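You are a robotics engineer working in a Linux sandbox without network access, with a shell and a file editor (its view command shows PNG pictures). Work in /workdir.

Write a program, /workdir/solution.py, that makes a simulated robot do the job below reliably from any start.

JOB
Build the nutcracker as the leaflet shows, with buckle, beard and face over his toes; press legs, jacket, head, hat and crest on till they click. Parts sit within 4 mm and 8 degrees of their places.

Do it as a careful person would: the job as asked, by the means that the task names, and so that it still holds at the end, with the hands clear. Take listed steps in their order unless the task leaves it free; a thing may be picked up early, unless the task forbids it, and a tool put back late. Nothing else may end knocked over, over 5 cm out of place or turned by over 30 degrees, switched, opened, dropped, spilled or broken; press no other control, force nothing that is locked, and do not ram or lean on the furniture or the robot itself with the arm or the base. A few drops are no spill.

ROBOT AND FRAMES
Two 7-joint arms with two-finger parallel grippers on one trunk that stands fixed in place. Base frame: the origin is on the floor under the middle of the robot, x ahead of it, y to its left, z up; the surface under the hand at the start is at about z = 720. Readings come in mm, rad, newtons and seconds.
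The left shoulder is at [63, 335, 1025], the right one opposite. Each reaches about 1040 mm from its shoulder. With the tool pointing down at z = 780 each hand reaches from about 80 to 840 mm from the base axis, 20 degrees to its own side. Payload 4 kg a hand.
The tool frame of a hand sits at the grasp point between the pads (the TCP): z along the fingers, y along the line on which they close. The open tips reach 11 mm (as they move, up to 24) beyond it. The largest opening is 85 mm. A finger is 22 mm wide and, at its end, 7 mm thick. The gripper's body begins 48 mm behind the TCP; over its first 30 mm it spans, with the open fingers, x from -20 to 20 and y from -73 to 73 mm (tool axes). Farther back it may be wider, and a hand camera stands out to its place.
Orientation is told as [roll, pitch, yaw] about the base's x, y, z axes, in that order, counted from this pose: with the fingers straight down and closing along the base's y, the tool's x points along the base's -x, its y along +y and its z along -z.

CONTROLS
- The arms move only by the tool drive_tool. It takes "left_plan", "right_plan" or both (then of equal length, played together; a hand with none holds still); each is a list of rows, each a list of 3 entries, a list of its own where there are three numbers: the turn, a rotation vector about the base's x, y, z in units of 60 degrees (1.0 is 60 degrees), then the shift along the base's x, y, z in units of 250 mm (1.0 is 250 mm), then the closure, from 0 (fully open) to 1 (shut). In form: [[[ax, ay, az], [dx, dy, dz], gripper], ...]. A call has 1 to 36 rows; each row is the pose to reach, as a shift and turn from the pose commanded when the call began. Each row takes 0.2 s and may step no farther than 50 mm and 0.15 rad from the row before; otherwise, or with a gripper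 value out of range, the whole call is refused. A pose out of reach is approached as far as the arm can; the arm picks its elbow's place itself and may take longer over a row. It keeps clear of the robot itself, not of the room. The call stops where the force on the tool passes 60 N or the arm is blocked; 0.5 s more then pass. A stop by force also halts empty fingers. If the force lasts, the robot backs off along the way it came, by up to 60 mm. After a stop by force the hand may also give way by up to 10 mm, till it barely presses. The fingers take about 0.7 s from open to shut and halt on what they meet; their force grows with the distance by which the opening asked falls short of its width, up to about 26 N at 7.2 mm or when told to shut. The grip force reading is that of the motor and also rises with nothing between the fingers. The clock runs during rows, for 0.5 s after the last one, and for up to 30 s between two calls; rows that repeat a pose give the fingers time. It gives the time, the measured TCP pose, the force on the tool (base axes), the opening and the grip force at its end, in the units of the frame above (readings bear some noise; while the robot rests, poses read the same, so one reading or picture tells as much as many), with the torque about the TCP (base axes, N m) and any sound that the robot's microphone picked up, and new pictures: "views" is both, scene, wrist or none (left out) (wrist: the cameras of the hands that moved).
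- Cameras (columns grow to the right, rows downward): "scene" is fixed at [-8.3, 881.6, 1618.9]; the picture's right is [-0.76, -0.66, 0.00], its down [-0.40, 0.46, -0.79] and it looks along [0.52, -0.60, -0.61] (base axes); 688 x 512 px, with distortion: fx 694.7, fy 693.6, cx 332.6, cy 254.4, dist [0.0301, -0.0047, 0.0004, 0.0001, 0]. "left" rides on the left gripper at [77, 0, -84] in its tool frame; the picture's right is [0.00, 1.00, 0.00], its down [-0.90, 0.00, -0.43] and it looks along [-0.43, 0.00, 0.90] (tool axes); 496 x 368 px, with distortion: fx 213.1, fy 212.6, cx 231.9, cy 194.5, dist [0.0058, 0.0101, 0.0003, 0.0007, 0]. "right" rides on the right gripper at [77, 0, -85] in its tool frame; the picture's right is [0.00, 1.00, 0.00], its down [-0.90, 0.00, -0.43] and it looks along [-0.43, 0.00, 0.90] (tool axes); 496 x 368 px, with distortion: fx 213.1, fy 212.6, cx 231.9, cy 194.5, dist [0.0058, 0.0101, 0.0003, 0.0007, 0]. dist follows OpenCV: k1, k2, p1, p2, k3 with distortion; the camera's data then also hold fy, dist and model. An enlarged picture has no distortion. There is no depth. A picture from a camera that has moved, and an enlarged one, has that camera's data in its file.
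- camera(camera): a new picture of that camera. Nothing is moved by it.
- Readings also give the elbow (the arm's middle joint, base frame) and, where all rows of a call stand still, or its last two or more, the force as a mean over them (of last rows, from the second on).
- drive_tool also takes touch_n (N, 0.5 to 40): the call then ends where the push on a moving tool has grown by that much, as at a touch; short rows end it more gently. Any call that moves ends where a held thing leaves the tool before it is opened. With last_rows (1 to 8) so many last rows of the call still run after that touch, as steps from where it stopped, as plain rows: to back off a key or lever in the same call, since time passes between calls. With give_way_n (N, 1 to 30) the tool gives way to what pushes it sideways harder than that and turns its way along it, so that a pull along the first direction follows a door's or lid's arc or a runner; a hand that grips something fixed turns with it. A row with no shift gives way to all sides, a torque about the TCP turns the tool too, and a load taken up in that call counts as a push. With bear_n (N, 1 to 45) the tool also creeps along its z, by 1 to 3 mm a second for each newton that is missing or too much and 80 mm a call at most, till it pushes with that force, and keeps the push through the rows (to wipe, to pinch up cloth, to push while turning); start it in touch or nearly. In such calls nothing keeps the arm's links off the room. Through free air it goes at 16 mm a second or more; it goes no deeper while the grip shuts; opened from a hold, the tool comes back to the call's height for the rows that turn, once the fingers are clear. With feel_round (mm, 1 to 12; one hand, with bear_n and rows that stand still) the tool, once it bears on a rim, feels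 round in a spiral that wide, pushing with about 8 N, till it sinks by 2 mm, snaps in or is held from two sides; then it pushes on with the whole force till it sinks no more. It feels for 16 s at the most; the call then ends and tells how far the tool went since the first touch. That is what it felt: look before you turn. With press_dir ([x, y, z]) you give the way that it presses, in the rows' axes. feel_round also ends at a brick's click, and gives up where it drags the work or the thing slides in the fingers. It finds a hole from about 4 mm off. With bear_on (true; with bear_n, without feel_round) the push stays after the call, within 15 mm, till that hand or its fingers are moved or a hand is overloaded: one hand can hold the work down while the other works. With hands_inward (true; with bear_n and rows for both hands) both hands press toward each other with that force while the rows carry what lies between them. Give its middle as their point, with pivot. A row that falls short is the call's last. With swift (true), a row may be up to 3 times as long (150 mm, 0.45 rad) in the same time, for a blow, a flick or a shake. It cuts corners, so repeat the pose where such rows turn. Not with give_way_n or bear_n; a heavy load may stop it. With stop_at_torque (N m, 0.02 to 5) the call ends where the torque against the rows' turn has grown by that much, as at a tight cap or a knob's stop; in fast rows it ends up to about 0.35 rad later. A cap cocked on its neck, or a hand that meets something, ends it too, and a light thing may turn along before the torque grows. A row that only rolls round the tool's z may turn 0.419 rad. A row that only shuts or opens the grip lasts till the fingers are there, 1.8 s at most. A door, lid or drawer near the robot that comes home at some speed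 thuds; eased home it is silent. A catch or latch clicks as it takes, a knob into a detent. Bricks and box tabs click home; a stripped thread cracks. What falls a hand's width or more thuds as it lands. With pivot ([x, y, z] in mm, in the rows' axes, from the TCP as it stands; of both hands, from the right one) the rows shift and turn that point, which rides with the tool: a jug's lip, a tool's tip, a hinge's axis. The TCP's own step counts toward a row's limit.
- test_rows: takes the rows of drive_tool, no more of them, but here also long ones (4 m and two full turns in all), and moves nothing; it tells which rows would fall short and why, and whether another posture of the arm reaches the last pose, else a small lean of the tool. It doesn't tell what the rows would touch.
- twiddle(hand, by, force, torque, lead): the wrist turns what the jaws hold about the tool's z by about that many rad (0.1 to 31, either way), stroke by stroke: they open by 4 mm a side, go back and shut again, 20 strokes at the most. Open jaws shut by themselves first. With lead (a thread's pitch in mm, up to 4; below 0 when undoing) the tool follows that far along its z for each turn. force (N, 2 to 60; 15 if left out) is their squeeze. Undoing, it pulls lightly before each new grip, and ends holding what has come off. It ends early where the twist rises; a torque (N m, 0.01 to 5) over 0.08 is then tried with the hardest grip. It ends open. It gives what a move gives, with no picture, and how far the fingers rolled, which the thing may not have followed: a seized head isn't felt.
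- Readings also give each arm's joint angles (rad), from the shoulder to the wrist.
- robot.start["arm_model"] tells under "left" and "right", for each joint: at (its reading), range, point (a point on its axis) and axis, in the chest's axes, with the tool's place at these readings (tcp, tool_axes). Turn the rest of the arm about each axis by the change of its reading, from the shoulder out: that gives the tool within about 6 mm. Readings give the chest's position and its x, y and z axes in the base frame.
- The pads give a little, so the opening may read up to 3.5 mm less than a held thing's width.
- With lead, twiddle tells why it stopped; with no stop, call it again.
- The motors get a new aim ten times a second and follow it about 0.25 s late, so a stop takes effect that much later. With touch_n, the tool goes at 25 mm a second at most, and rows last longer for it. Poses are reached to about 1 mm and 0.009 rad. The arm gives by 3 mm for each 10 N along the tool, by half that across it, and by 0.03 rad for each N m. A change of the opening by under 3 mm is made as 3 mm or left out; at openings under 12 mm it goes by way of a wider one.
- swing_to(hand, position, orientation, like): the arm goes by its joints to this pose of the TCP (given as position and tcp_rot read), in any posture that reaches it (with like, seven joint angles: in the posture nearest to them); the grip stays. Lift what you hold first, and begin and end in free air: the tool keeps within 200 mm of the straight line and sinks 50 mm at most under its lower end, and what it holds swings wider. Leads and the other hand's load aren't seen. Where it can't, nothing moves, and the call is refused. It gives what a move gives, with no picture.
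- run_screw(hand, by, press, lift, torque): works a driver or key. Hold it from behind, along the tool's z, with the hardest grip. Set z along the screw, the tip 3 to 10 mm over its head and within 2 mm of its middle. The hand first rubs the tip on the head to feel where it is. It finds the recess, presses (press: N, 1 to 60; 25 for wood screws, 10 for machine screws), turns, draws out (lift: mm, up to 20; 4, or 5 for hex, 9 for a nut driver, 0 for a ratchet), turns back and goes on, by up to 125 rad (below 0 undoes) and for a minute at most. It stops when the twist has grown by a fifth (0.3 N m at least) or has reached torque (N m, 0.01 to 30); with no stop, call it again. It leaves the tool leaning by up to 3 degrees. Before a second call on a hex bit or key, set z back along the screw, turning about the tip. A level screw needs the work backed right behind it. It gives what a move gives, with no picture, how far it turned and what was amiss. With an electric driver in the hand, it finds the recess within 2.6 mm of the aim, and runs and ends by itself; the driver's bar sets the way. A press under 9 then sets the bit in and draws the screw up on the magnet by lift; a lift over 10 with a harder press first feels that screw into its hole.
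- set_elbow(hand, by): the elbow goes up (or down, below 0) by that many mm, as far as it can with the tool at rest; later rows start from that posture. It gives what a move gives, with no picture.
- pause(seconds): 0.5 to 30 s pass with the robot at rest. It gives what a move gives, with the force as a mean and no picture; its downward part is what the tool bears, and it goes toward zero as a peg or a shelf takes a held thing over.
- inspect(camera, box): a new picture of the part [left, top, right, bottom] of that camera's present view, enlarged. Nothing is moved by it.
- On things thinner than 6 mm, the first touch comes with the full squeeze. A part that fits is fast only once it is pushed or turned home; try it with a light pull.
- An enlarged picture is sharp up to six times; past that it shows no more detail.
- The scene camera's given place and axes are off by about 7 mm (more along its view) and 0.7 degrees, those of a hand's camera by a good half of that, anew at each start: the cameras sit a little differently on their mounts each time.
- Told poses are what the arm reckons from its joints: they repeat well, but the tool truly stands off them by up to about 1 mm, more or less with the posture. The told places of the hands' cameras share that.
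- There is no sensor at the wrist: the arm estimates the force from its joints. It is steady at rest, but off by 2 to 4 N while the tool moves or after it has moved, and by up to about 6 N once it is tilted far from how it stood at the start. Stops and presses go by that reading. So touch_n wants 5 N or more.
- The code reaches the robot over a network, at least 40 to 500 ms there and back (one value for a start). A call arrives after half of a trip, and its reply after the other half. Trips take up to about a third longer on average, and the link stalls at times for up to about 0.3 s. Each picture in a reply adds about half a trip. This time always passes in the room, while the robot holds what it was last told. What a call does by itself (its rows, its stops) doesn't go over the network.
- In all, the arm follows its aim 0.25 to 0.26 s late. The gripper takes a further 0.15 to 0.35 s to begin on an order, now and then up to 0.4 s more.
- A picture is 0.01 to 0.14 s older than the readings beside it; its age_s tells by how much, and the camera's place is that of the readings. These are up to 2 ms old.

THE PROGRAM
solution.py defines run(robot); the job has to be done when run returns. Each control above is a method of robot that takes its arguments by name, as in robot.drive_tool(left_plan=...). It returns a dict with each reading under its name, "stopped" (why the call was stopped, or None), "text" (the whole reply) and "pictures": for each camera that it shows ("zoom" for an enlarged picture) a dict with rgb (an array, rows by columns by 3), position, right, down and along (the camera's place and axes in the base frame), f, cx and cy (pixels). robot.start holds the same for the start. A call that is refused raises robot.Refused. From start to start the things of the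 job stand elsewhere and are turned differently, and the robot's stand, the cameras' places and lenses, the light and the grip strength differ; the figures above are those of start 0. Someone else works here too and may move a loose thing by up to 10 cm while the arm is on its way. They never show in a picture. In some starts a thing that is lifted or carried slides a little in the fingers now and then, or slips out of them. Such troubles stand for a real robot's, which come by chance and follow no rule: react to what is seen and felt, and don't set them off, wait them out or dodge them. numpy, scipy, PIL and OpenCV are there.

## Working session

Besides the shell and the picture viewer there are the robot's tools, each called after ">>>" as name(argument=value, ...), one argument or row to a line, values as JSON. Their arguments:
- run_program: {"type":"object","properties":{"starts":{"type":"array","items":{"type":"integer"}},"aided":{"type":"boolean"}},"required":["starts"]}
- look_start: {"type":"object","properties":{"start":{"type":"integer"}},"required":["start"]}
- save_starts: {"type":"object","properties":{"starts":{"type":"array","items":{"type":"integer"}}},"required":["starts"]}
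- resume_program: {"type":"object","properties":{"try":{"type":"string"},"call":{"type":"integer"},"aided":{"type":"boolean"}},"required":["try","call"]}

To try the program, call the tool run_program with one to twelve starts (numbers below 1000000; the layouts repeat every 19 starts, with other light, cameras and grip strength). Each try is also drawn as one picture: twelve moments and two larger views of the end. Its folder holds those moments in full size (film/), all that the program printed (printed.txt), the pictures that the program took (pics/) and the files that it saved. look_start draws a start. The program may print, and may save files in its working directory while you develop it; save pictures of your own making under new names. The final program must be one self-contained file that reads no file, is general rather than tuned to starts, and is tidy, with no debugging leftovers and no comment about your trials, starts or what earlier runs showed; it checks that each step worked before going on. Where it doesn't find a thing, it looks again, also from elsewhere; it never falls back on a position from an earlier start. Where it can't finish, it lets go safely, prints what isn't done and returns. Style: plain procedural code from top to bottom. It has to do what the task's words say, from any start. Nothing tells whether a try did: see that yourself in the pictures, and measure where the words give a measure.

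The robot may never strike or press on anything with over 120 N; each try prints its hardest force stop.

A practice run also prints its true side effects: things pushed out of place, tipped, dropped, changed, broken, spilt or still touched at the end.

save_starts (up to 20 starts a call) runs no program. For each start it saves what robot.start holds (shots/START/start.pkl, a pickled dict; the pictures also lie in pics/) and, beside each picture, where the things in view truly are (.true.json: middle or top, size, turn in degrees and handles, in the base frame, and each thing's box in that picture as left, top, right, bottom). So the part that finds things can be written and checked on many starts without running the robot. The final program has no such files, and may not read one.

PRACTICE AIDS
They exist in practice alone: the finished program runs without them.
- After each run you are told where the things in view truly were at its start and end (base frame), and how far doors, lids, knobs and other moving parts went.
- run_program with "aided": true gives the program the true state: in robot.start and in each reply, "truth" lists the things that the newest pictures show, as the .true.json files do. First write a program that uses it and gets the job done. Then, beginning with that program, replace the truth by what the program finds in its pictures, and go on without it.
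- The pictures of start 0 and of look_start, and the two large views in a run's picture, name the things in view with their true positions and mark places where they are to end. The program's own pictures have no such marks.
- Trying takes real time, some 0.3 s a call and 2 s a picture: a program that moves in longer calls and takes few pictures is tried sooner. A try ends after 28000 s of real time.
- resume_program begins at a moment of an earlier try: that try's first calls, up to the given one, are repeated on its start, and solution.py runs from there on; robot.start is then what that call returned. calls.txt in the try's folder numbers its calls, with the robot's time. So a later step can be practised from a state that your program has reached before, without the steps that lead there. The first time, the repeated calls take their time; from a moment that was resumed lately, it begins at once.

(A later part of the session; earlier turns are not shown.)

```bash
    stands = [(hand, y * hand.side, x, tilt) for hand in HANDS.values()
              for y, x, tilt in ((330, 545, 35), (100, 520, 35), (420, 640, 30), (220, 640, 20))]
    for hand, y, x, tilt in sorted(stands, key=lambda stand: abs(stand[1] - last) + 2 * stand[2] + 300 * bool(stand[0].load)):
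        view = overview(hand, y, x, tilt)
        if view and find(name, [(hand, view)]):
            return
    raise GiveUp(f'the {name} is nowhere to be seen')


def balance(hand, view):
    """Takes the camera's colour cast from the grey of the table."""
    spots = np.mgrid[580:900:8, -500:600:8, :1].reshape(3, -1).T + JOB.table * UP
    colours = sample(view.rgb, project(view, spots[in_picture(view, spots)])[0])
    grey = colours[(np.ptp(colours, axis=1) < 0.3 * colours.max(1)) & (colours.max(1) > 30)]
    hand.gain = np.median(grey / grey.mean(1, keepdims=True), axis=0) ** 0.85
    view.like = likeness(view.rgb / hand.gain)


def survey(names):
    views = [(hand, overview(hand, 330 * hand.side)) for hand in HANDS.values()]
    views = [(hand, view) for hand, view in views if view]
    for hand, view in views:
        balance(hand, view)
    for name in names:
        if not find(name, views):
            search_for(name)
            return survey(names[names.index(name) + 1:])
        if name == 'board':
            JOB.poses.update({part: JOB.poses['board'] @ place for part, place in ON_BOARD.items()})


def viewpoints(hand, point, distance):
    """Tool poses whose camera has the point at this distance, clear of the fingers."""
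    out = point - hand.shoulder
    outward = np.degrees(np.arctan2(out[1], out[0]))
    spot = apply(hand.mount, distance * unit(np.array([0, -0.12, 1])))
    return np.array([shift(point) @ turn('z', outward + side) @ turn('y', -tilt) @ turn('z', roll) @ DOWN @ shift(-spot)
                     for side, tilt in [(0, 0), (0, 20), (0, 40), (-50, 25), (50, 25), (-30, 45), (30, 45)]
                     for roll in range(0, 360, 20)])


def solve_eye(hand, shots, marks):
    """Fits the camera's true seat on the hand, and the plinth's place, to where its marks were seen."""
    start = JOB.poses['plinth']

    def unpack(x):
        return frame(spin(x[3:6] / 500), x[:3]), start @ frame(spin(x[9] / 100 * UP), x[6:9])

    def misses(x):
        eye_error, plinth = unpack(x)
        out = [x[:6] / 5, [(plinth[2, 3] - JOB.table) / 2]]
        for view, pixels in shots:
            view.pose = view.told @ eye_error
            seen, local = project(view, apply(plinth, marks))
            out.append(((seen - pixels) * local[:, 2:] / view.f / 0.3).ravel())
        return np.concatenate(out)

    result = least_squares(misses, np.zeros(10), loss='soft_l1')
    hand.eye_error, plinth = unpack(result.x)
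    set_pose('plinth', plinth)
    return np.abs(result.fun[7:]).mean() * 0.3


def calibrate(hand):
    """Measures how the camera truly sits on the hand, from pictures of the plinth taken from different sides."""
    model = MODELS['plinth']
    marks = np.array([[x, y, 23] for x in (-65, 65) for y in (-47, 47)] + [[0, 0, 36]])
    shots, tried = [], []
    for distance in (250, 200, 260, 190, 230, 210, 250, 200, 240, 220, 200, 250):
        plinth = JOB.poses['plinth']
        centre = apply(plinth, 24 * UP)
        poses = viewpoints(hand, centre, distance)
        looks = unit(centre - (poses @ hand.mount)[:, :3, 3])
        cost = effort(hand, poses) + 4 * ramp(-looks[:, 2], 0.8, 0.6)
        for earlier, look in tried:
            cost += 2 * ramp(np.sum(poses[:, :3, :3] * earlier[:3, :3], (1, 2)), 1.5, 3) + ramp(looks @ look, 0.75, 1)
        cost += 0.2 * ramp(np.sum(poses[:, :3, :3] * tool(hand)[:3, :3], (1, 2)), 3, -1)
        cost[(clearance(hand, poses, 85, obstacles()) < 30) | (above_table(poses, hand_boxes(85)) < 100)] = np.inf
        best = cost.argmin()
        tried.append((poses[best], looks[best]))
        if np.isinf(cost[best]) or not travel(hand, poses[best]):
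            continue
        view = snap(hand, apply(plinth, model.corners), 16, without=['plinth'])
        guesses = [plinth @ turn('z', yaw) for yaw in (-4, 0, 4)]
        fit = locate(model, view, guesses, (15, 15, 9), 3, (10, 10, 10, 2, 2, 5), np.eye(3))
        if fit.quality < LIKELY:
            search_for('plinth')
            shots = []
            continue
        pose = refine(model, fit.pose, view, np.eye(3), np.array([10, 10, 10, 3, 3, 3]), 1)
        shots.append((view, project(view, apply(pose, marks))[0]))
        if solve_eye(hand, shots, marks) > 0.7:
            shots = shots[-1:]
            solve_eye(hand, shots, marks)
        if len(shots) == 5:
            return JOB.poses['plinth'][2, 3]
    raise GiveUp(f'the {hand.name} camera could not be measured in')


def look_at_part(hand, name, thorough):
    """Measures a resting part from where the hand stands. Tells whether it is about where it was thought to be."""
    model, old = model_of(name), JOB.poses[name]
    middle = apply(old, model.middle * UP)
    span = 12 if thorough else 6
    view = snap(hand, apply(old, model.corners), span + 3, without=[name])
    guesses = [about(middle, turn('z', yaw)) @ old for yaw in (0, -6, 6)]
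    fit = locate(model, view, guesses, (span, span, 0), 1.5, rest_slack(name))
    if thorough and (name in LOOSE + ['belt'] or old[2, 2] < 0.7 or fit.quality < SURE):
        under = shift(middle[0], middle[1], support(name, middle))
        others = [under @ pose for pose in resting_poses(name) if (pose[2, 2] > 0.7) == (old[2, 2] > 0.7) or fit.quality < SURE]
        fit = locate(model, view, guesses + others, (span, span, 0), 2, rest_slack(name), tries=6)
    if fit.quality > LIKELY:
        JOB.poses[name] = nearest_alike(name, fit.pose, old)
    return fit.quality > LIKELY


def look_at_load(hand, lean=0):
    """Measures how the part sits in the fingers. Tells whether it is still there."""
    name, now = hand.load, tool(hand)
    gap = reading(hand, 'finger_gap')
    if gap < hand.width - 8 or gap < 3:
        return False
    model, old, axes = model_of(name), now @ hand.hold, now[:3, :3]
    view = snap(hand, apply(old, model.corners), 12, without=[name])
    pads = shift(0, 0, tip(gap) - 12)
    guesses = [now @ pads @ turn('y', swing) @ turn('x', lean * share) @ inverse(pads) @ hand.hold
               for swing in range(-30, 31, 5) for share in ((0, 0.35, 0.7, 1) if lean else (0,))]
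    fit = locate(model, view, guesses, (12, 1.5, 15), 1.5, (4, 1, 4, 4 if lean else 1.5, 6, 1.5), axes)
    pose = nearest_alike(name, fit.pose, old)
    middle = shift(model.middle * UP)
    moved, swung = apart(pose @ middle, old @ middle)
    if moved < 2 and swung < 2.5:
        pose = refine(model, old, view, axes, np.array([0.7, 0.5, 0.5, 0.4, 0.4, 1]), 2)
    if fit.quality > LIKELY:
        hand.hold = inverse(now) @ pose
    return fit.quality > LIKELY
E
cat > src/e_plan.py <<'E'


# ---------------------------------------------------------------- planning grips

def grip_lines(point, headings, dislike=0.0, lean=0):
    """Ways to close the fingers about a point of a part; heading 0 closes along its y."""
    return [(shift(point) @ turn('z', heading) @ turn('x', lean) @ DOWN, dislike, lean) for heading in headings]


def round_from(least):
    """Headings at least so many degrees off the part's front and back."""
    return [heading for heading in range(0, 360, 15) if least <= heading % 180 <= 180 - least]


SQUARE = (0, 90, 180, 270)
GRIP_LINES = {
    'leg': grip_lines((0, 0, 58), [0]),
    'skirt': grip_lines((0, 0, 42), SQUARE) + grip_lines((0, 0, 14), round_from(0), 0.8),
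    'belt': grip_lines((0, 0, 7), round_from(45)),
    'jacket': (grip_lines((0, 0, 48), round_from(60)) + grip_lines((0, 0, 55), (0, 180), 0.5)
               + grip_lines((0, 0, 73), SQUARE, 0.8)),
    'arm': [line for lean in (0, -8, 8, -16, 16) for line in grip_lines((7.7, 0, -1), (0, 180), abs(lean) / 8, lean)],
    'head': grip_lines((0, 0, 30), round_from(45)),
    'hat': grip_lines((0, 0, 28), [0]),
    'crest': grip_lines((0, 0, 16), [0]) + grip_lines((0, 0, 14), [0], 1.5, 90),
    'staff': grip_lines((0, 0, 100), [0]) + grip_lines((0, 0, 70), [0], 0.2) + grip_lines((0, 0, 161), [0], 1.5),
}
TILTS = [0] + [side * tilt for tilt in (12, 25, 38, 50, 63, 76, 90, 110, 130) for side in (1, -1)]
PAD_SPOTS = [(0, 16, 0), (0, 10, 0.25), (0, 7, 0.5), (0, 5, 0.8), (6, 5, 1.1), (-6, 5, 1.1), (0, 3, 1.8)]     # aside, deep, dislike
FITS_EVERY = {'leg': 15, 'hat': 15, 'crest': 15, 'staff': 15, 'skirt': 180}       # degrees
SPARE = 14


def grips_of(kind):
    """All grips of a part: tool poses in the part's frame, with widths and dislikes."""
    if kind not in JOB.grips:
        points = np.float32(np.vstack([MODELS[kind].skin, MODELS[kind].edge[::2]]))
        rows = []
        for line, dislike, lean in GRIP_LINES[kind]:
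            for tilt in TILTS:
                for aside, deep, shallow in PAD_SPOTS:
                    tips = line @ turn('y', tilt) @ shift(aside, 0, deep)
                    x, y, z = apply(inverse(tips), points).T
                    between_pads = y[(np.abs(x) < 11) & (z < 0) & (z > -38)]
                    width, off = np.ptp(between_pads), (between_pads.max() + between_pads.min()) / 2
                    if width > 74 or abs(off) > 3 or (lean in (-16, -8, 8, 16) and deep != 10):
                        continue
                    pose = tips @ shift(0, off, -tip(width))
                    if box_distance(pose[None], hand_boxes(width)[2:], points)[0] > 1:
                        rows.append((pose, width, dislike + shallow, lean * (abs(lean) < 45)))
        JOB.grips[kind] = Bag(**dict(zip(('pose', 'width', 'dislike', 'lean'), map(np.array, zip(*rows)))))
    return JOB.grips[kind]


def turned_copies(name, pose):
    return [pose @ turn('z', yaw) for yaw in range(0, 360, FITS_EVERY.get(kind_of(name), 360))]


def free_spots(name, cloud):
    """A few roomy places on the table, among the things that stood there."""
    spots = np.mgrid[570:780:25, -500:550:25, :1].reshape(3, -1).T + JOB.table * UP
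    for side in ((30, 0), (-30, 0), (0, 30), (0, -30)):
        spots = spots[JOB.top.find_simplex(spots[:, :2] + side) >= 0]
    room = cloud.tree.query(spots + 20 * UP)[0]
    worth = np.minimum(room, 120) - norm(spots - JOB.poses[name][:3, 3]) / 12 - np.abs(spots[:, 0] - 650) / 10
    chosen = []
    for i in np.argsort(-worth):
        if room[i] > 62 and len(chosen) < 5 and all(norm(spots[i] - other) > 80 for other in chosen):
            chosen.append(spots[i])
    return chosen


def halts(name, cloud, resting):
    """Poses in which the part could be put down on the way, to be taken anew."""
    kind = kind_of(name)
    rests = [] if kind in ('arm', 'staff') else [np.eye(4)]
    if resting[2, 2] < 0.7:
        level = turn('z', -np.degrees(np.arctan2(resting[1, 2], resting[0, 2]))) @ resting
        rests.append(lying(kind, np.degrees(np.arctan2(level[2, 1], -level[2, 0]))))
    return [shift(spot) @ turn('z', yaw) @ rest for spot in free_spots(name, cloud) for rest in rests
            for yaw in range(0, 360, 15)]


def tightness(hand, pose, width, cloud):
    """How cramped it is to take or leave a part at this tool pose; endless where the hand doesn't fit."""
    room = clearance(hand, np.array([pose, shift(25 * UP) @ pose]), width, cloud).min()
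    if room > 1:
        backed = np.array([pose @ shift(0, 0, -far) for far in (0, 30, 60)])
        room = min(room, clearance(hand, backed, min(width + SPARE, 85), cloud).min())
    return 1.5 * ramp(room, 12, 1) ** 2 if room > 1 else np.inf


def plan(name, goals, holder=None):
    """The first move of the easiest chain of at most three that takes the part to one of the goals.

    A move takes the part with one hand and leaves it at a goal or on a free spot of the table. With a holder, the
    first move goes on with the grip that this hand has.
    """
    grips, cloud, hands = grips_of(kind_of(name)), obstacles(name), list(HANDS.values())
    count = len(grips.pose)
    poses, widths = np.vstack([grips.pose] * 2), np.tile(grips.width, 2)
    dislikes, owners = np.tile(grips.dislike, 2) + 4, np.repeat([0, 1], count)
    starts = turned_copies(name, JOB.poses[name])
    if holder:
        poses, widths = np.vstack([poses, inverse(holder.hold)[None]]), np.r_[widths, holder.width]
        dislikes, owners, starts = np.r_[dislikes, np.inf], np.r_[owners, hands.index(holder)], []
    stations, cost, checked = [], np.zeros((0, len(poses))), np.zeros((0, len(poses)), bool)
    boxes = np.array([hand_boxes(width + extra) for extra in (0, SPARE) for width in np.minimum(widths, 85 - extra)])
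    for with_halts in (False, True):
        added = halts(name, cloud, JOB.poses[name]) if with_halts else goals + starts
        rows = np.zeros((len(added), len(poses)))
        for row, station in zip(rows, added):
            tools = station @ poses
            row[(above_table(np.vstack([tools] * 2), boxes).reshape(2, -1) < 1.3).any(0)] = np.inf
            for i, hand in enumerate(hands):
                wanted = (owners == i) & (row == 0)
                row[wanted] = effort(hand, tools[wanted]) + 0.1 * with_halts
                if not with_halts and len(starts) and any(station is start for start in starts):
                    row[wanted] += 0.25 * ramp(np.sum(tools[wanted, :3, :3] * tool(hand)[:3, :3], (1, 2)), 3, 2.8)
        stations += added
        cost, checked = np.vstack([cost, rows]), np.vstack([checked, np.isinf(rows)])
        while chain := cheapest_chain(cost, dislikes, len(goals), len(starts), 3 if with_halts else 1):
            unchecked = [(station, grip, rivals) for station, grip, rivals in chain if not checked[station, grip]]
            if not unchecked:
                grip, end = chain[0][1], chain[0 if holder else 1][0]
                return Bag(hand=hands[owners[grip]], width=widths[grip], lean=grips.lean[grip % count],
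                           grasp=stations[chain[0][0]] @ poses[grip], end=stations[end],
                           goal=end if end < len(goals) else None)
            for station, grip, rivals in unchecked:
                order = np.argsort(np.where(checked[station], np.inf, cost[station] + rivals))
                for other in {grip, *order[:25 if with_halts else 8]}:
                    if not checked[station, other]:
                        cost[station, other] += tightness(hands[owners[other]], stations[station] @ poses[other],
                                                          widths[other], cloud)
                        checked[station, other] = True
    return None


def cheapest_chain(cost, dislikes, goals, starts, moves):
    """The (station, grip, cost of each grip otherwise) at each taking and leaving along the cheapest chain.

    Rows of cost are stations: goals, starts, then halts. Columns are grips; with no starts the last is in hand.
    """
    to_go = np.r_[np.zeros(goals), np.full(len(cost) - goals, np.inf)]
    stages = []
    for _ in range(moves):
        leaving = cost + to_go[:, None]
        carrying = leaving.min(0)
        taking = cost + (carrying + dislikes)
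        stages.append((leaving.argmin(0), taking.argmin(1), carrying + dislikes))
        best = taking.min(1)
        to_go = np.r_[np.zeros(goals), np.full(starts, np.inf), best[goals + starts:]]
    if np.isinf(best[goals:goals + starts].min() if starts else carrying[-1]):
        return []
    chain, station = [], goals + best[goals:goals + starts].argmin() if starts else None
    for leave, take, onward in stages[::-1]:
        grip, so_far = len(dislikes) - 1, np.full(len(dislikes), np.inf)
        if station is not None:
            grip, so_far = take[station], cost[station] + dislikes
            chain.append((station, grip, onward))
        station = leave[grip]
        chain.append((station, grip, so_far))
        if station < goals:
            return chain
E
cat > src/f_steps.py <<'E'


# ---------------------------------------------------------------- the steps of the leaflet

LEG_PLACES = [shift(14.5, 0, 24), shift(-14.5, 0, 24)]
ARM_PLACES = [shift(32.8, 0, 189), shift(-32.8, 0, 189) @ turn('z', 180)]
STEPS = {       # part: its places on the plinth, what carries it, how far it slides on, whether it clicks
    'leg 1': (LEG_PLACES, ['plinth'], 13, True),
    'leg 2': (LEG_PLACES, ['plinth'], 13, True),
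    'skirt': ([shift(0, 0, 92)], ['leg 1', 'leg 2'], 11, False),
    'belt': ([shift(0, 0, 120)], ['skirt'], 23, False),
    'jacket': ([shift(0, 0, 131)], ['skirt', 'belt'], 12, True),
    'arm 1': (ARM_PLACES, ['jacket'], 12.5, False),
    'arm 2': (ARM_PLACES, ['jacket'], 12.5, False),
    'head': ([shift(0, 0, 197)], ['jacket'], 11, True),
    'hat': ([shift(0, 0, 239)], ['head'], 11, True),
    'crest': ([shift(0, 0, 279)], ['hat'], 9, True),
    'staff': ([shift(-47, -28, 5)], ['plinth'], 19, False),
}


def backed_off(hand, pose):
    """The two poses by which the open hand comes to this one, the farther first."""
    return within_reach(hand, pose @ shift(0, 0, -65)), pose @ shift(0, 0, -28)


def let_go(hand, rest):
    """Opens the fingers, leaving the part at this pose, and draws back along them."""
    JOB.poses[hand.load], hand.load = rest, None
    fingers(hand, min(hand.width + SPARE, 85))
    far, near = backed_off(hand, tool(hand))
    drive(hand, [*between(tool(hand), near, step=10), *between(near, far), far])


def lose(hand):
    """The part has left the fingers: waits for it to come to rest and finds it again."""
    name, fell_from = hand.load, tool(hand) @ hand.hold
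    print(f'The {name} slipped out of the {hand.name} hand.')
    hand.load = None
    fingers(hand, 85)
    JOB.reply = JOB.robot.pause(seconds=2)
    if apart(fell_from, JOB.poses[name])[0] > 150 or not look_at_part(hand, name, True):
        JOB.poses[name] = shift(*fell_from[:2, 3], JOB.table)
        search_for(name)


def still_held(hand):
    return reading(hand, 'finger_gap') > max(hand.width - 8, 3)


def take(name, move):
    """Grips the part and lifts it. Returns early, to have the move planned anew, where things aren't as planned."""
    hand, model = move.hand, model_of(name)
    middle = shift(model.middle * UP)
    grip, planned = inverse(JOB.poses[name]) @ move.grasp, JOB.poses[name]
    hand.opening = min(move.width + SPARE, 85)
    far, near = backed_off(hand, move.grasp)
    if not travel(hand, far, then=[near, move.grasp, shift(28 * UP) @ move.grasp]):
        JOB.shunned.append((hand, move.grasp))
        return
    if not look_at_part(hand, name, True):
        return search_for(name)
    moved, swung = apart(JOB.poses[name] @ middle, planned @ middle)
    grasp = JOB.poses[name] @ grip
    if moved > 8 or swung > 8 or np.isinf(tightness(hand, grasp, move.width, obstacles(name)) + effort(hand, grasp)):
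        return
    seen, near = JOB.poses[name], backed_off(hand, grasp)[1]
    if not drive(hand, [*between(tool(hand), near, step=5), *between(near, grasp, step=4), grasp], touch_n=10):
        JOB.shunned.append((hand, grasp))
    elif look_at_part(hand, name, False) and apart(JOB.poses[name] @ middle, seen @ middle)[0] < 3:
        settle(hand, JOB.poses[name] @ grip)
        if move.width - 7 < fingers(hand, 0) < move.width + 4:
            return lift(hand, name, grip, move.lean)
        fingers(hand, min(move.width + SPARE, 85))
        JOB.shunned.append((hand, grasp))
    drive(hand, [*between(tool(hand), near, step=10), *between(near, far), far])


def lift(hand, name, grip, lean):
    hand.load, hand.width = name, float(reading(hand, 'finger_gap'))
    hand.hold = inverse(tool(hand)) @ JOB.poses[name]
    hand.hold[1, 3] = inverse(grip)[1, 3] + (hand.hold[1, :3] - inverse(grip)[1, :3]) @ -grip[:3, 3]
    slide(hand, shift(28 * UP) @ tool(hand), step=6)
    if not look_at_load(hand, lean) and not still_held(hand):
        lose(hand)


def set_down(hand, rest):
    """Puts the held part down on the table."""
    name = hand.load
    pose = rest @ inverse(hand.hold)
    if not travel(hand, shift(25 * UP) @ pose, then=[pose]):
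        return JOB.shunned.append((hand, pose))
    look_at_load(hand)
    moved, swung = apart(rest @ inverse(hand.hold), pose)
    if still_held(hand) and moved < 4 and swung < 4:
        pose = rest @ inverse(hand.hold)
        slide(hand, shift(8 * UP) @ pose)
        slide(hand, shift(-1.5 * UP) @ pose, step=2, touch_n=7)
        let_go(hand, rest)


def lookout(hand, hover, carriers):
    """A pose near the hover from which the camera sees the top of the carriers well."""
    points = np.vstack([apply(JOB.poses[name], model_of(name).skin[::10]) for name in carriers])
    target = hover @ hand.hold
    points = points[np.argsort(norm(points - target[:3, 3]))[:80]]
    aside = unit(hover[:3, 0] * [1, 1, 0] + 1e-3 * hover[:3, 2])
    poses = [within_reach(hand, shift(up * UP - across * aside) @ hover @ shift(0, 0, -back))
             for up in (0, 30, 60, 90) for across in (0, 35, 70) for back in (0, 50)]
    rooms = clearance(hand, np.array(poses), hand.width, obstacles(hand.load), True)
    costs = []
    for pose, room in zip(poses, rooms):
        hand.lens.pose = pose @ hand.mount
        eye = hand.lens.pose[:3, 3]
        others = [name for name in JOB.poses if name != hand.load]
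        covered = hidden(blockers(hand, pose, points.mean(0), 30, others), points, eye) | ~in_picture(hand.lens, points)
        steep = unit(eye - points.mean(0))[2]
        costs.append(3 * covered.mean() + norm(eye - points.mean(0)) / 250 - steep + apart(pose, hover)[0] / 400
                     + 10 * (room < 12 and pose is not poses[0]) + 10 * (not in_reach(posture(hand, pose))))
    return poses[np.argmin(costs)]


def measure_figure(hand, place, carriers):
    """Measures the figure, then the parts that carry this place. Gives the place's pose, or None if they have gone."""
    plinth, whole = JOB.poses['plinth'], figure()
    part = merged([(model_of(name), JOB.placed.get(name, np.eye(4))) for name in carriers])
    view = snap(hand, apply(plinth, part.corners), 25, without=['plinth', *JOB.placed])
    guesses = [plinth @ turn('z', yaw) for yaw in (0, -4, 4)]
    fit = locate(whole, view, guesses, (9, 9, 0), 1.5, (4, 4, 0.7, 0.15, 0.15, 2))
    if fit.quality < LIKELY:
        return None
    set_pose('plinth', frame(fit.pose[:3, :3], fit.pose[:3, 3]))
    view.blockers = blockers(hand, tool(hand), apply(fit.pose, part.middle), 40, carriers)
    return refine(part, fit.pose, view, np.eye(3), np.array([0.7, 0.7, 0.4, 0.3, 0.3, 1]), 1.2) @ place


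def press(hand, force, rows, **options):
    """Bears straight down. Tells whether something clicked."""
    drive(hand, rows, bear_n=force, press_dir=[0, 0, -1], **options)
    return 'snap' in JOB.reply['text'] or 'click' in JOB.reply['text']


def put_on(hand, name, place):
    """Slides the held part onto its place and presses it home. Gives 'home', 'blocked' or None."""
    _, carriers, depth, clicks = STEPS[name]
    seat = JOB.poses['plinth'] @ place @ inverse(hand.hold)
    rise = shift((depth + 7) * UP)
    if not travel(hand, lookout(hand, rise @ seat, carriers), then=[rise @ seat, seat]):
        return JOB.shunned.append((hand, seat))
    target = measure_figure(hand, place, carriers)
    if target is None:
        return search_for('plinth')
    seat = target @ inverse(hand.hold)
    if not travel(hand, rise @ seat, then=[seat]):
        return JOB.shunned.append((hand, seat))
    look_at_load(hand)
    moved, swung = apart(target @ inverse(hand.hold), seat)
    if not still_held(hand) or moved > 4 or swung > 4:
        return None
    seat = target @ inverse(hand.hold)
    mouth = apply(hand.hold, np.array([-13.3, 0, -12]) if kind_of(name) == 'arm' else np.zeros(3))
    settle(hand, shift((depth + 4) * UP) @ seat, mouth)

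    def to_go():
        return tool(hand)[2, 3] - seat[2, 3]

    def downward():
        return shift(-(to_go() + 1) * UP) @ tool(hand)

    slide(hand, downward(), step=2.5, touch_n=8)
    clicked = 'snap' in JOB.reply['text']
    if to_go() > 4:
        start = tool(hand)
        wiggle = [shift(1.5 * np.cos(a), 1.5 * np.sin(a), 0) @ about(apply(start, mouth), turn('z', 4 * np.sin(a / 2))) @ start
                  for a in np.arange(1, 13) * np.pi / 3]
        clicked |= press(hand, 9, wiggle + [start] * 2)
    if to_go() > 4:
        slide(hand, rise @ seat, step=6)
        return 'blocked'
    for force in (22, 32, 42) if clicks else ():
        clicked = clicked or press(hand, force, [tool(hand)] * 8)
    if not still_held(hand):
        return None
    let_go(hand, target)
    return 'home' if clicked or not clicks else None


def sits_right(hand, name, place):
    """Looks whether the part is within a few mm and degrees of its place; notes where it is if not."""
    model, wanted = model_of(name), JOB.poses['plinth'] @ place
    view = snap(hand, apply(wanted, model.corners), 12, without=[name])
    fit = locate(model, view, [shift(4 * UP) @ wanted], (4.5, 4.5, 7.5), 1.5, (3, 3, 2, 1.5, 1.5, 4), np.eye(3))
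    JOB.poses[name] = nearest_alike(name, fit.pose, wanted)
    middle = shift(model.middle * UP)
    off, askew = apart(JOB.poses[name] @ middle, wanted @ middle)
    return fit.quality > LIKELY and off < 3.5 and askew < 7


def fit_part(name):
    """Takes the part to its place, by as many moves and tries as that needs."""
    places = [place for place in STEPS[name][0] if all(place is not taken for taken in JOB.placed.values())]
    options = [(place, copy) for place in places for copy in turned_copies(name, place)]
    JOB.shunned = []
    for _ in range(30):
        hand = next((hand for hand in HANDS.values() if hand.load), None)
        if hand and not still_held(hand):
            lose(hand)
            continue
        move = plan(name, [JOB.poses['plinth'] @ copy for _, copy in options], hand)
        if move is None:
            raise GiveUp(f'no grip takes the {name} to its place')
        if hand is None:
            take(name, move)
        elif move.goal is None:
            set_down(hand, move.end)
        else:
            place, copy = options[move.goal]
            outcome = put_on(hand, name, copy)
            if outcome == 'blocked' and name == 'skirt':
                hand.hold = hand.hold @ turn('z', 90)       # its two holes can't be seen from above
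            if outcome == 'home' and sits_right(hand, name, copy):
                JOB.placed[name] = place
                JOB.poses[name] = JOB.poses['plinth'] @ place
                return
    raise GiveUp(f'the {name} would not go on')


def run(robot):
    begin(robot)
    try:
        survey(['leaflet', 'board', 'plinth'])
        JOB.table = np.mean([calibrate(hand) for hand in list(HANDS.values())[::-1]])
        survey(['leaflet', 'board', *LOOSE])
        feet = np.vstack([apply(pose, model_of(name).corners)[:, :2] for name, pose in JOB.poses.items()])
        JOB.top = Delaunay(feet[ConvexHull(feet).vertices])
        for name in STEPS:
            fit_part(name)
        print('The nutcracker is built.')
    except GiveUp as reason:
        print(f'Stopped: {reason}. Not done: {", ".join(name for name in STEPS if name not in JOB.placed)}.')
    for hand in HANDS.values():
        park(hand)
E
sed -i 's/^from scipy.ndimage import gaussian_filter, maximum_filter/from scipy.ndimage import maximum_filter\nfrom scipy.optimize import least_squares/' src/a_shapes.py
cat > dev/wrap.py <<'E'


# ================= development only: logging =================
import pickle as _pk, time as _tm, os as _os, sys as _sys
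np.set_printoptions(precision=1, suppress=True, linewidth=200)
_N = Bag(call=0, pic=0, fit=0, depth=0, t0=_tm.process_time())
def _d(T):
    if T[2, 2] > 0.7: r = Rot.from_matrix(T[:3, :3]).as_euler('xyz', degrees=True)
    else: r = Rot.from_matrix(T[:3, :3]).as_euler('ZYZ', degrees=True)
    return f"{T[:3, 3]}{'' if T[2, 2] > 0.7 else 'zyz'}{r}"
def _log(*a): print(f"[{_N.call} t{JOB.reply.get('time', 0):.0f} c{_tm.process_time() - _N.t0:.0f}]" + ' ' * _N.depth, *a, flush=True)
class _Rec:
    def __init__(self, robot): self.r = robot; self.start = robot.start; self.Refused = robot.Refused
    def __getattr__(self, k):
        def call(**kw):
            _N.call += 1
            try: r = getattr(self.r, k)(**kw)
            except self.Refused as e:
                _log('REFUSED', k, e); raise
            if k == 'inspect':
                _N.pic += 1
                _pk.dump(r['pictures']['zoom'], open(f'p{_N.pic:03d}.pkl', 'wb'))
            elif k == 'test_rows':
                if 'every row is in reach' not in r['text']: _log('test:', r['text'][:260].replace('\n', ' / '))
            else:
                h = kw.get('hand') or ('left' if 'left_plan' in kw else 'right')
                ex = [l for l in r['text'].split('\n') if l and not l.startswith(('left_', 'right_', 'chest', 'time', 'left joints', 'right joints', 'truth'))]
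                o = {a: b for a, b in kw.items() if 'plan' not in a and a not in ('press_dir', 'swift')}
                _log('.', k[:5], h[0], len(kw.get(h + '_plan', [])), o or '', np.array(r[h + '_position']), 'F', np.array(r[h + '_force']), 'gap', r[h + '_finger_gap'], 'j', np.array(r[h + '_joint angles'][4:]), ex or '')
            return r
        return call
def _trace(name, show):
    f = globals()[name]
    def g(*a, **k):
        if show is None: _log('>', name, *[x.name if hasattr(x, 'side') else x for x in a if isinstance(x, (str, bool, int, float)) or hasattr(x, 'side')])
        _N.depth += 1
        try: r = f(*a, **k)
        finally: _N.depth -= 1
        if show is not None: _log('=', name, show(r, *a, **k))
        elif r is not None: _log('<', name, r)
        return r
    globals()[name] = g
def _overlay(model, pose, view):
    im = (255 * (view.rgb / 255) ** 0.8).astype(np.uint8)
    for u, v in project(view, apply(pose, visible(model, pose, view, 900).edge))[0]: cv2.circle(im, (int(u + .5), int(v + .5)), 0, (0, 255, 0), 1)
    return im
def _show_locate(r, model, view, guesses, *a, **k):
    _N.fit += 1; e = evidence(model, r.pose, view)
    kind = next((n for n, m in MODELS.items() if m is model), 'figure')
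    im = _overlay(model, r.pose, view); cv2.putText(im, f'{_N.fit} p{_N.pic} {kind} {r.quality:.2f}', (4, 18), 0, 0.6, (255, 255, 0), 2)
    cv2.imwrite(f'f{_N.fit:03d}.jpg', im[..., ::-1])
    _pk.dump((kind, dict(JOB.placed), _N.pic, view.pose, view.blockers, view.gain if hasattr(view, 'gain') else None, guesses, a, k, r), open(f'f{_N.fit:03d}.pkl', 'wb'))
    return f'f{_N.fit} p{_N.pic} {kind} q{r.quality:.2f} e{e[0] / e[1]:.2f} c{e[2] / e[3]:.2f} n{len(guesses)} {_d(r.pose)}'
_view_of = view_of
def view_of(picture, eye_error, gain):
    v = _view_of(picture, eye_error, gain); v.gain = gain; return v
_trace('locate', _show_locate)
_trace('solve_eye', lambda r, hand, shots, marks: f"{len(shots)} res {r:.2f} eye {hand.eye_error[:3, 3]} {np.degrees(rotvec(hand.eye_error[:3, :3])).round(2).tolist()} plinth {_d(JOB.poses['plinth'])}")
_trace('plan', lambda r, name, goals, holder=None: r and f"{name} {r.hand.name} w{r.width:.1f} lean{r.lean} tilt {np.degrees(np.arccos(-r.grasp[2, 2])):.0f} at {r.grasp[:3, 3]} goal {r.goal} end {_d(r.end)}")
_trace('look_at_load', lambda r, hand, lean=0: f"{r} hold {_d(DOWN @ hand.hold)}")
_trace('measure_figure', lambda r, *a: r is not None and _d(r))
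_trace('travel', lambda r, hand, goal, **k: f"{r} {hand.name}")
for _n in 'fit_part take set_down put_on lose search_for find calibrate park sits_right look_at_part'.split(): _trace(_n, None)
_fit_part = fit_part
def fit_part(name):
    _pk.dump((_N.call, {k: v for k, v in vars(JOB).items() if k not in ('robot', 'reply', 'grips', 'shunned')}, {h: {k: v for k, v in vars(x).items() if k != 'lens'} for h, x in HANDS.items()}), open(f"state_{name.replace(' ', '')}.pkl", 'wb'))
    return _fit_part(name)
_run = run
def run(robot):
    _stdout = _sys.stdout
    _sys.stdout = open('log.txt', 'w')
    try:
        if _os.path.exists('/workdir/dev/hook.py'):
            exec(open('/workdir/dev/hook.py').read(), globals())
        _run(_Rec(robot))
    finally:
        _sys.stdout.close(); _sys.stdout = _stdout
        print(''.join(l for l in open('log.txt') if not l.startswith('['))[-600:])
E
cat > mk.sh <<'E'
#!/bin/bash
cd /workdir
cat src/[a-f]_*.py > main.py
if [ "$1" = final ]; then cp main.py solution.py; else cat main.py dev/wrap.py > solution.py; fi
E
chmod +x mk.sh; ./mk.sh
cat > dev/hook.py <<'E'
def fit_part(name): raise GiveUp('survey only')
E
python3 -c "
import solution as s, time
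for k in s.GRIP_LINES:
    s.JOB.grips={}; t=time.time(); g=s.grips_of(k); print(k,len(g.pose),sorted(set(g.width.round().tolist())),round(time.time()-t,1))
for k in s.ROLL_STEP: print(k, s._d(s.lying(k,0)), s._d(s.lying(k,90)), len(s.resting_poses(k)))
"
```

```text
leg 130 [25.0, 26.0] 0.1
skirt 3328 [18.0, 37.0, 43.0, 44.0, 46.0, 47.0, 48.0, 49.0, 50.0, 51.0, 52.0, 56.0, 57.0, 58.0] 2.9
belt 1794 [52.0] 1.0
jacket 1500 [14.0, 15.0, 16.0, 17.0, 18.0, 22.0, 23.0, 24.0, 25.0, 51.0, 52.0, 53.0, 54.0, 55.0, 56.0, 59.0, 60.0, 65.0, 66.0, 67.0, 68.0] 2.0
arm 388 [22.0, 23.0, 24.0, 25.0, 26.0] 0.3
head 1610 [50.0, 51.0, 52.0, 53.0, 54.0] 1.7
hat 107 [54.0, 55.0, 56.0] 0.1
crest 266 [19.0, 28.0] 0.1
staff 300 [9.0, 18.0] 0.2
leg [-39.5   0.   12. ]zyz[ 0.  88.5  0. ] [-39.5   0.   12. ]zyz[ 0.  88.5 90. ] 37
hat [-24.5   0.   26. ]zyz[ 0. 87.  0.] [-24.5   0.   26. ]zyz[-0. 87. 90.] 37
crest [-14.1   0.    9. ]zyz[ 0.  88.5  0. ] [-14.1   0.    9. ]zyz[ 0.  88.5 90. ] 37
staff [-85.5   0.    4.9]zyz[ 0.  88.5  0. ] [-85.5   0.    4.9]zyz[ 0.  88.5 90. ] 72
skirt [-25.    0.   30.2]zyz[  0.  101.5   0. ] [-25.    0.   30.2]zyz[  0.  101.5  90. ] 117
jacket [-38.4   0.   25. ]zyz[ 0. 87.  0.] [-38.2   0.   26.1]zyz[ 0.  82.5 90. ] 420
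head [-26.2   0.   29.9]zyz[ 0.  98.5  0. ] [-25.3   0.   34.9]zyz[  0. 107.  90.] 324
arm [34.9  0.  19. ]zyz[ 0. 88.  0.] [34.9  0.  10.8]zyz[ 0.  88.5 90. ] 192
```

```bash
cd /workdir && ls && ls dev runs && wc -l src/*.py && cat mk.sh && cat dev/hook.py && cat dev/wrap.py
```

```text
dev
layouts.txt
main.py
mk.sh
pics
runs
shots
solution.py
src
start0
dev:
base.py
dims.py
fit1.py
fit2.pkl
fit2.py
geo.py
hook.py
lay.py
sheet.py
t.py
truth.py
wrap.py

runs:
002_start0
003_start0
004_start3
005_start3
006_start0
007_start2
008_start2
009_start15
  191 src/a_shapes.py
  226 src/b_vision.py
  309 src/c_arm.py
  295 src/d_look.py
  164 src/e_plan.py
  243 src/f_steps.py
 1428 total
#!/bin/bash
cd /workdir
cat src/[a-f]_*.py > main.py
if [ "$1" = final ]; then cp main.py solution.py; else cat main.py dev/wrap.py > solution.py; fi
def fit_part(name): raise GiveUp('survey only')


# ================= development only: logging =================
import pickle as _pk, time as _tm, os as _os, sys as _sys
np.set_printoptions(precision=1, suppress=True, linewidth=200)
_N = Bag(call=0, pic=0, fit=0, depth=0, t0=_tm.process_time())
def _d(T):
    if T[2, 2] > 0.7: r = Rot.from_matrix(T[:3, :3]).as_euler('xyz', degrees=True)
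    else: r = Rot.from_matrix(T[:3, :3]).as_euler('ZYZ', degrees=True)
    return f"{T[:3, 3]}{'' if T[2, 2] > 0.7 else 'zyz'}{r}"
def _log(*a): print(f"[{_N.call} t{JOB.reply.get('time', 0):.0f} c{_tm.process_time() - _N.t0:.0f}]" + ' ' * _N.depth, *a, flush=True)
class _Rec:
    def __init__(self, robot): self.r = robot; self.start = robot.start; self.Refused = robot.Refused
    def __getattr__(self, k):
        def call(**kw):
            _N.call += 1
            try: r = getattr(self.r, k)(**kw)
            except self.Refused as e:
                _log('REFUSED', k, e); raise
            if k == 'inspect':
                _N.pic += 1
                _pk.dump(r['pictures']['zoom'], open(f'p{_N.pic:03d}.pkl', 'wb'))
            elif k == 'test_rows':
                if 'every row is in reach' not in r['text']: _log('test:', r['text'][:260].replace('\n', ' / '))
            else:
                h = kw.get('hand') or ('left' if 'left_plan' in kw else 'right')
                ex = [l for l in r['text'].split('\n') if l and not l.startswith(('left_', 'right_', 'chest', 'time', 'left joints', 'right joints', 'truth'))]
                o = {a: b for a, b in kw.items() if 'plan' not in a and a not in ('press_dir', 'swift')}
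                _log('.', k[:5], h[0], len(kw.get(h + '_plan', [])), o or '', np.array(r[h + '_position']), 'F', np.array(r[h + '_force']), 'gap', r[h + '_finger_gap'], 'j', np.array(r[h + '_joint angles'][4:]), ex or '')
            return r
        return call
def _trace(name, show):
    f = globals()[name]
    def g(*a, **k):
        if show is None: _log('>', name, *[x.name if hasattr(x, 'side') else x for x in a if isinstance(x, (str, bool, int, float)) or hasattr(x, 'side')])
        _N.depth += 1
        try: r = f(*a, **k)
        finally: _N.depth -= 1
        if show is not None: _log('=', name, show(r, *a, **k))
        elif r is not None: _log('<', name, r)
        return r
    globals()[name] = g
def _overlay(model, pose, view):
    im = (255 * (view.rgb / 255) ** 0.8).astype(np.uint8)
    for u, v in project(view, apply(pose, visible(model, pose, view, 900).edge))[0]: cv2.circle(im, (int(u + .5), int(v + .5)), 0, (0, 255, 0), 1)
    return im
def _show_locate(r, model, view, guesses, *a, **k):
    _N.fit += 1; e = evidence(model, r.pose, view)
    kind = next((n for n, m in MODELS.items() if m is model), 'figure')
    im = _overlay(model, r.pose, view); cv2.putText(im, f'{_N.fit} p{_N.pic} {kind} {r.quality:.2f}', (4, 18), 0, 0.6, (255, 255, 0), 2)
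    cv2.imwrite(f'f{_N.fit:03d}.jpg', im[..., ::-1])
    _pk.dump((kind, dict(JOB.placed), _N.pic, view.pose, view.blockers, view.gain if hasattr(view, 'gain') else None, guesses, a, k, r), open(f'f{_N.fit:03d}.pkl', 'wb'))
    return f'f{_N.fit} p{_N.pic} {kind} q{r.quality:.2f} e{e[0] / e[1]:.2f} c{e[2] / e[3]:.2f} n{len(guesses)} {_d(r.pose)}'
_view_of = view_of
def view_of(picture, eye_error, gain):
    v = _view_of(picture, eye_error, gain); v.gain = gain; return v
_trace('locate', _show_locate)
_trace('solve_eye', lambda r, hand, shots, marks: f"{len(shots)} res {r:.2f} eye {hand.eye_error[:3, 3]} {np.degrees(rotvec(hand.eye_error[:3, :3])).round(2).tolist()} plinth {_d(JOB.poses['plinth'])}")
_trace('plan', lambda r, name, goals, holder=None: r and f"{name} {r.hand.name} w{r.width:.1f} lean{r.lean} tilt {np.degrees(np.arccos(-r.grasp[2, 2])):.0f} at {r.grasp[:3, 3]} goal {r.goal} end {_d(r.end)}")
_trace('look_at_load', lambda r, hand, lean=0: f"{r} hold {_d(DOWN @ hand.hold)}")
_trace('measure_figure', lambda r, *a: r is not None and _d(r))
_trace('travel', lambda r, hand, goal, **k: f"{r} {hand.name}")
for _n in 'fit_part take set_down put_on lose search_for find calibrate park sits_right look_at_part'.split(): _trace(_n, None)
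_fit_part = fit_part
def fit_part(name):
    _pk.dump((_N.call, {k: v for k, v in vars(JOB).items() if k not in ('robot', 'reply', 'grips', 'shunned')}, {h: {k: v for k, v in vars(x).items() if k != 'lens'} for h, x in HANDS.items()}), open(f"state_{name.replace(' ', '')}.pkl", 'wb'))
    return _fit_part(name)
_run = run
def run(robot):
    _stdout = _sys.stdout
    _sys.stdout = open('log.txt', 'w')
    try:
        if _os.path.exists('/workdir/dev/hook.py'):
            exec(open('/workdir/dev/hook.py').read(), globals())
        _run(_Rec(robot))
    finally:
        _sys.stdout.close(); _sys.stdout = _stdout
        print(''.join(l for l in open('log.txt') if not l.startswith('['))[-600:])
```

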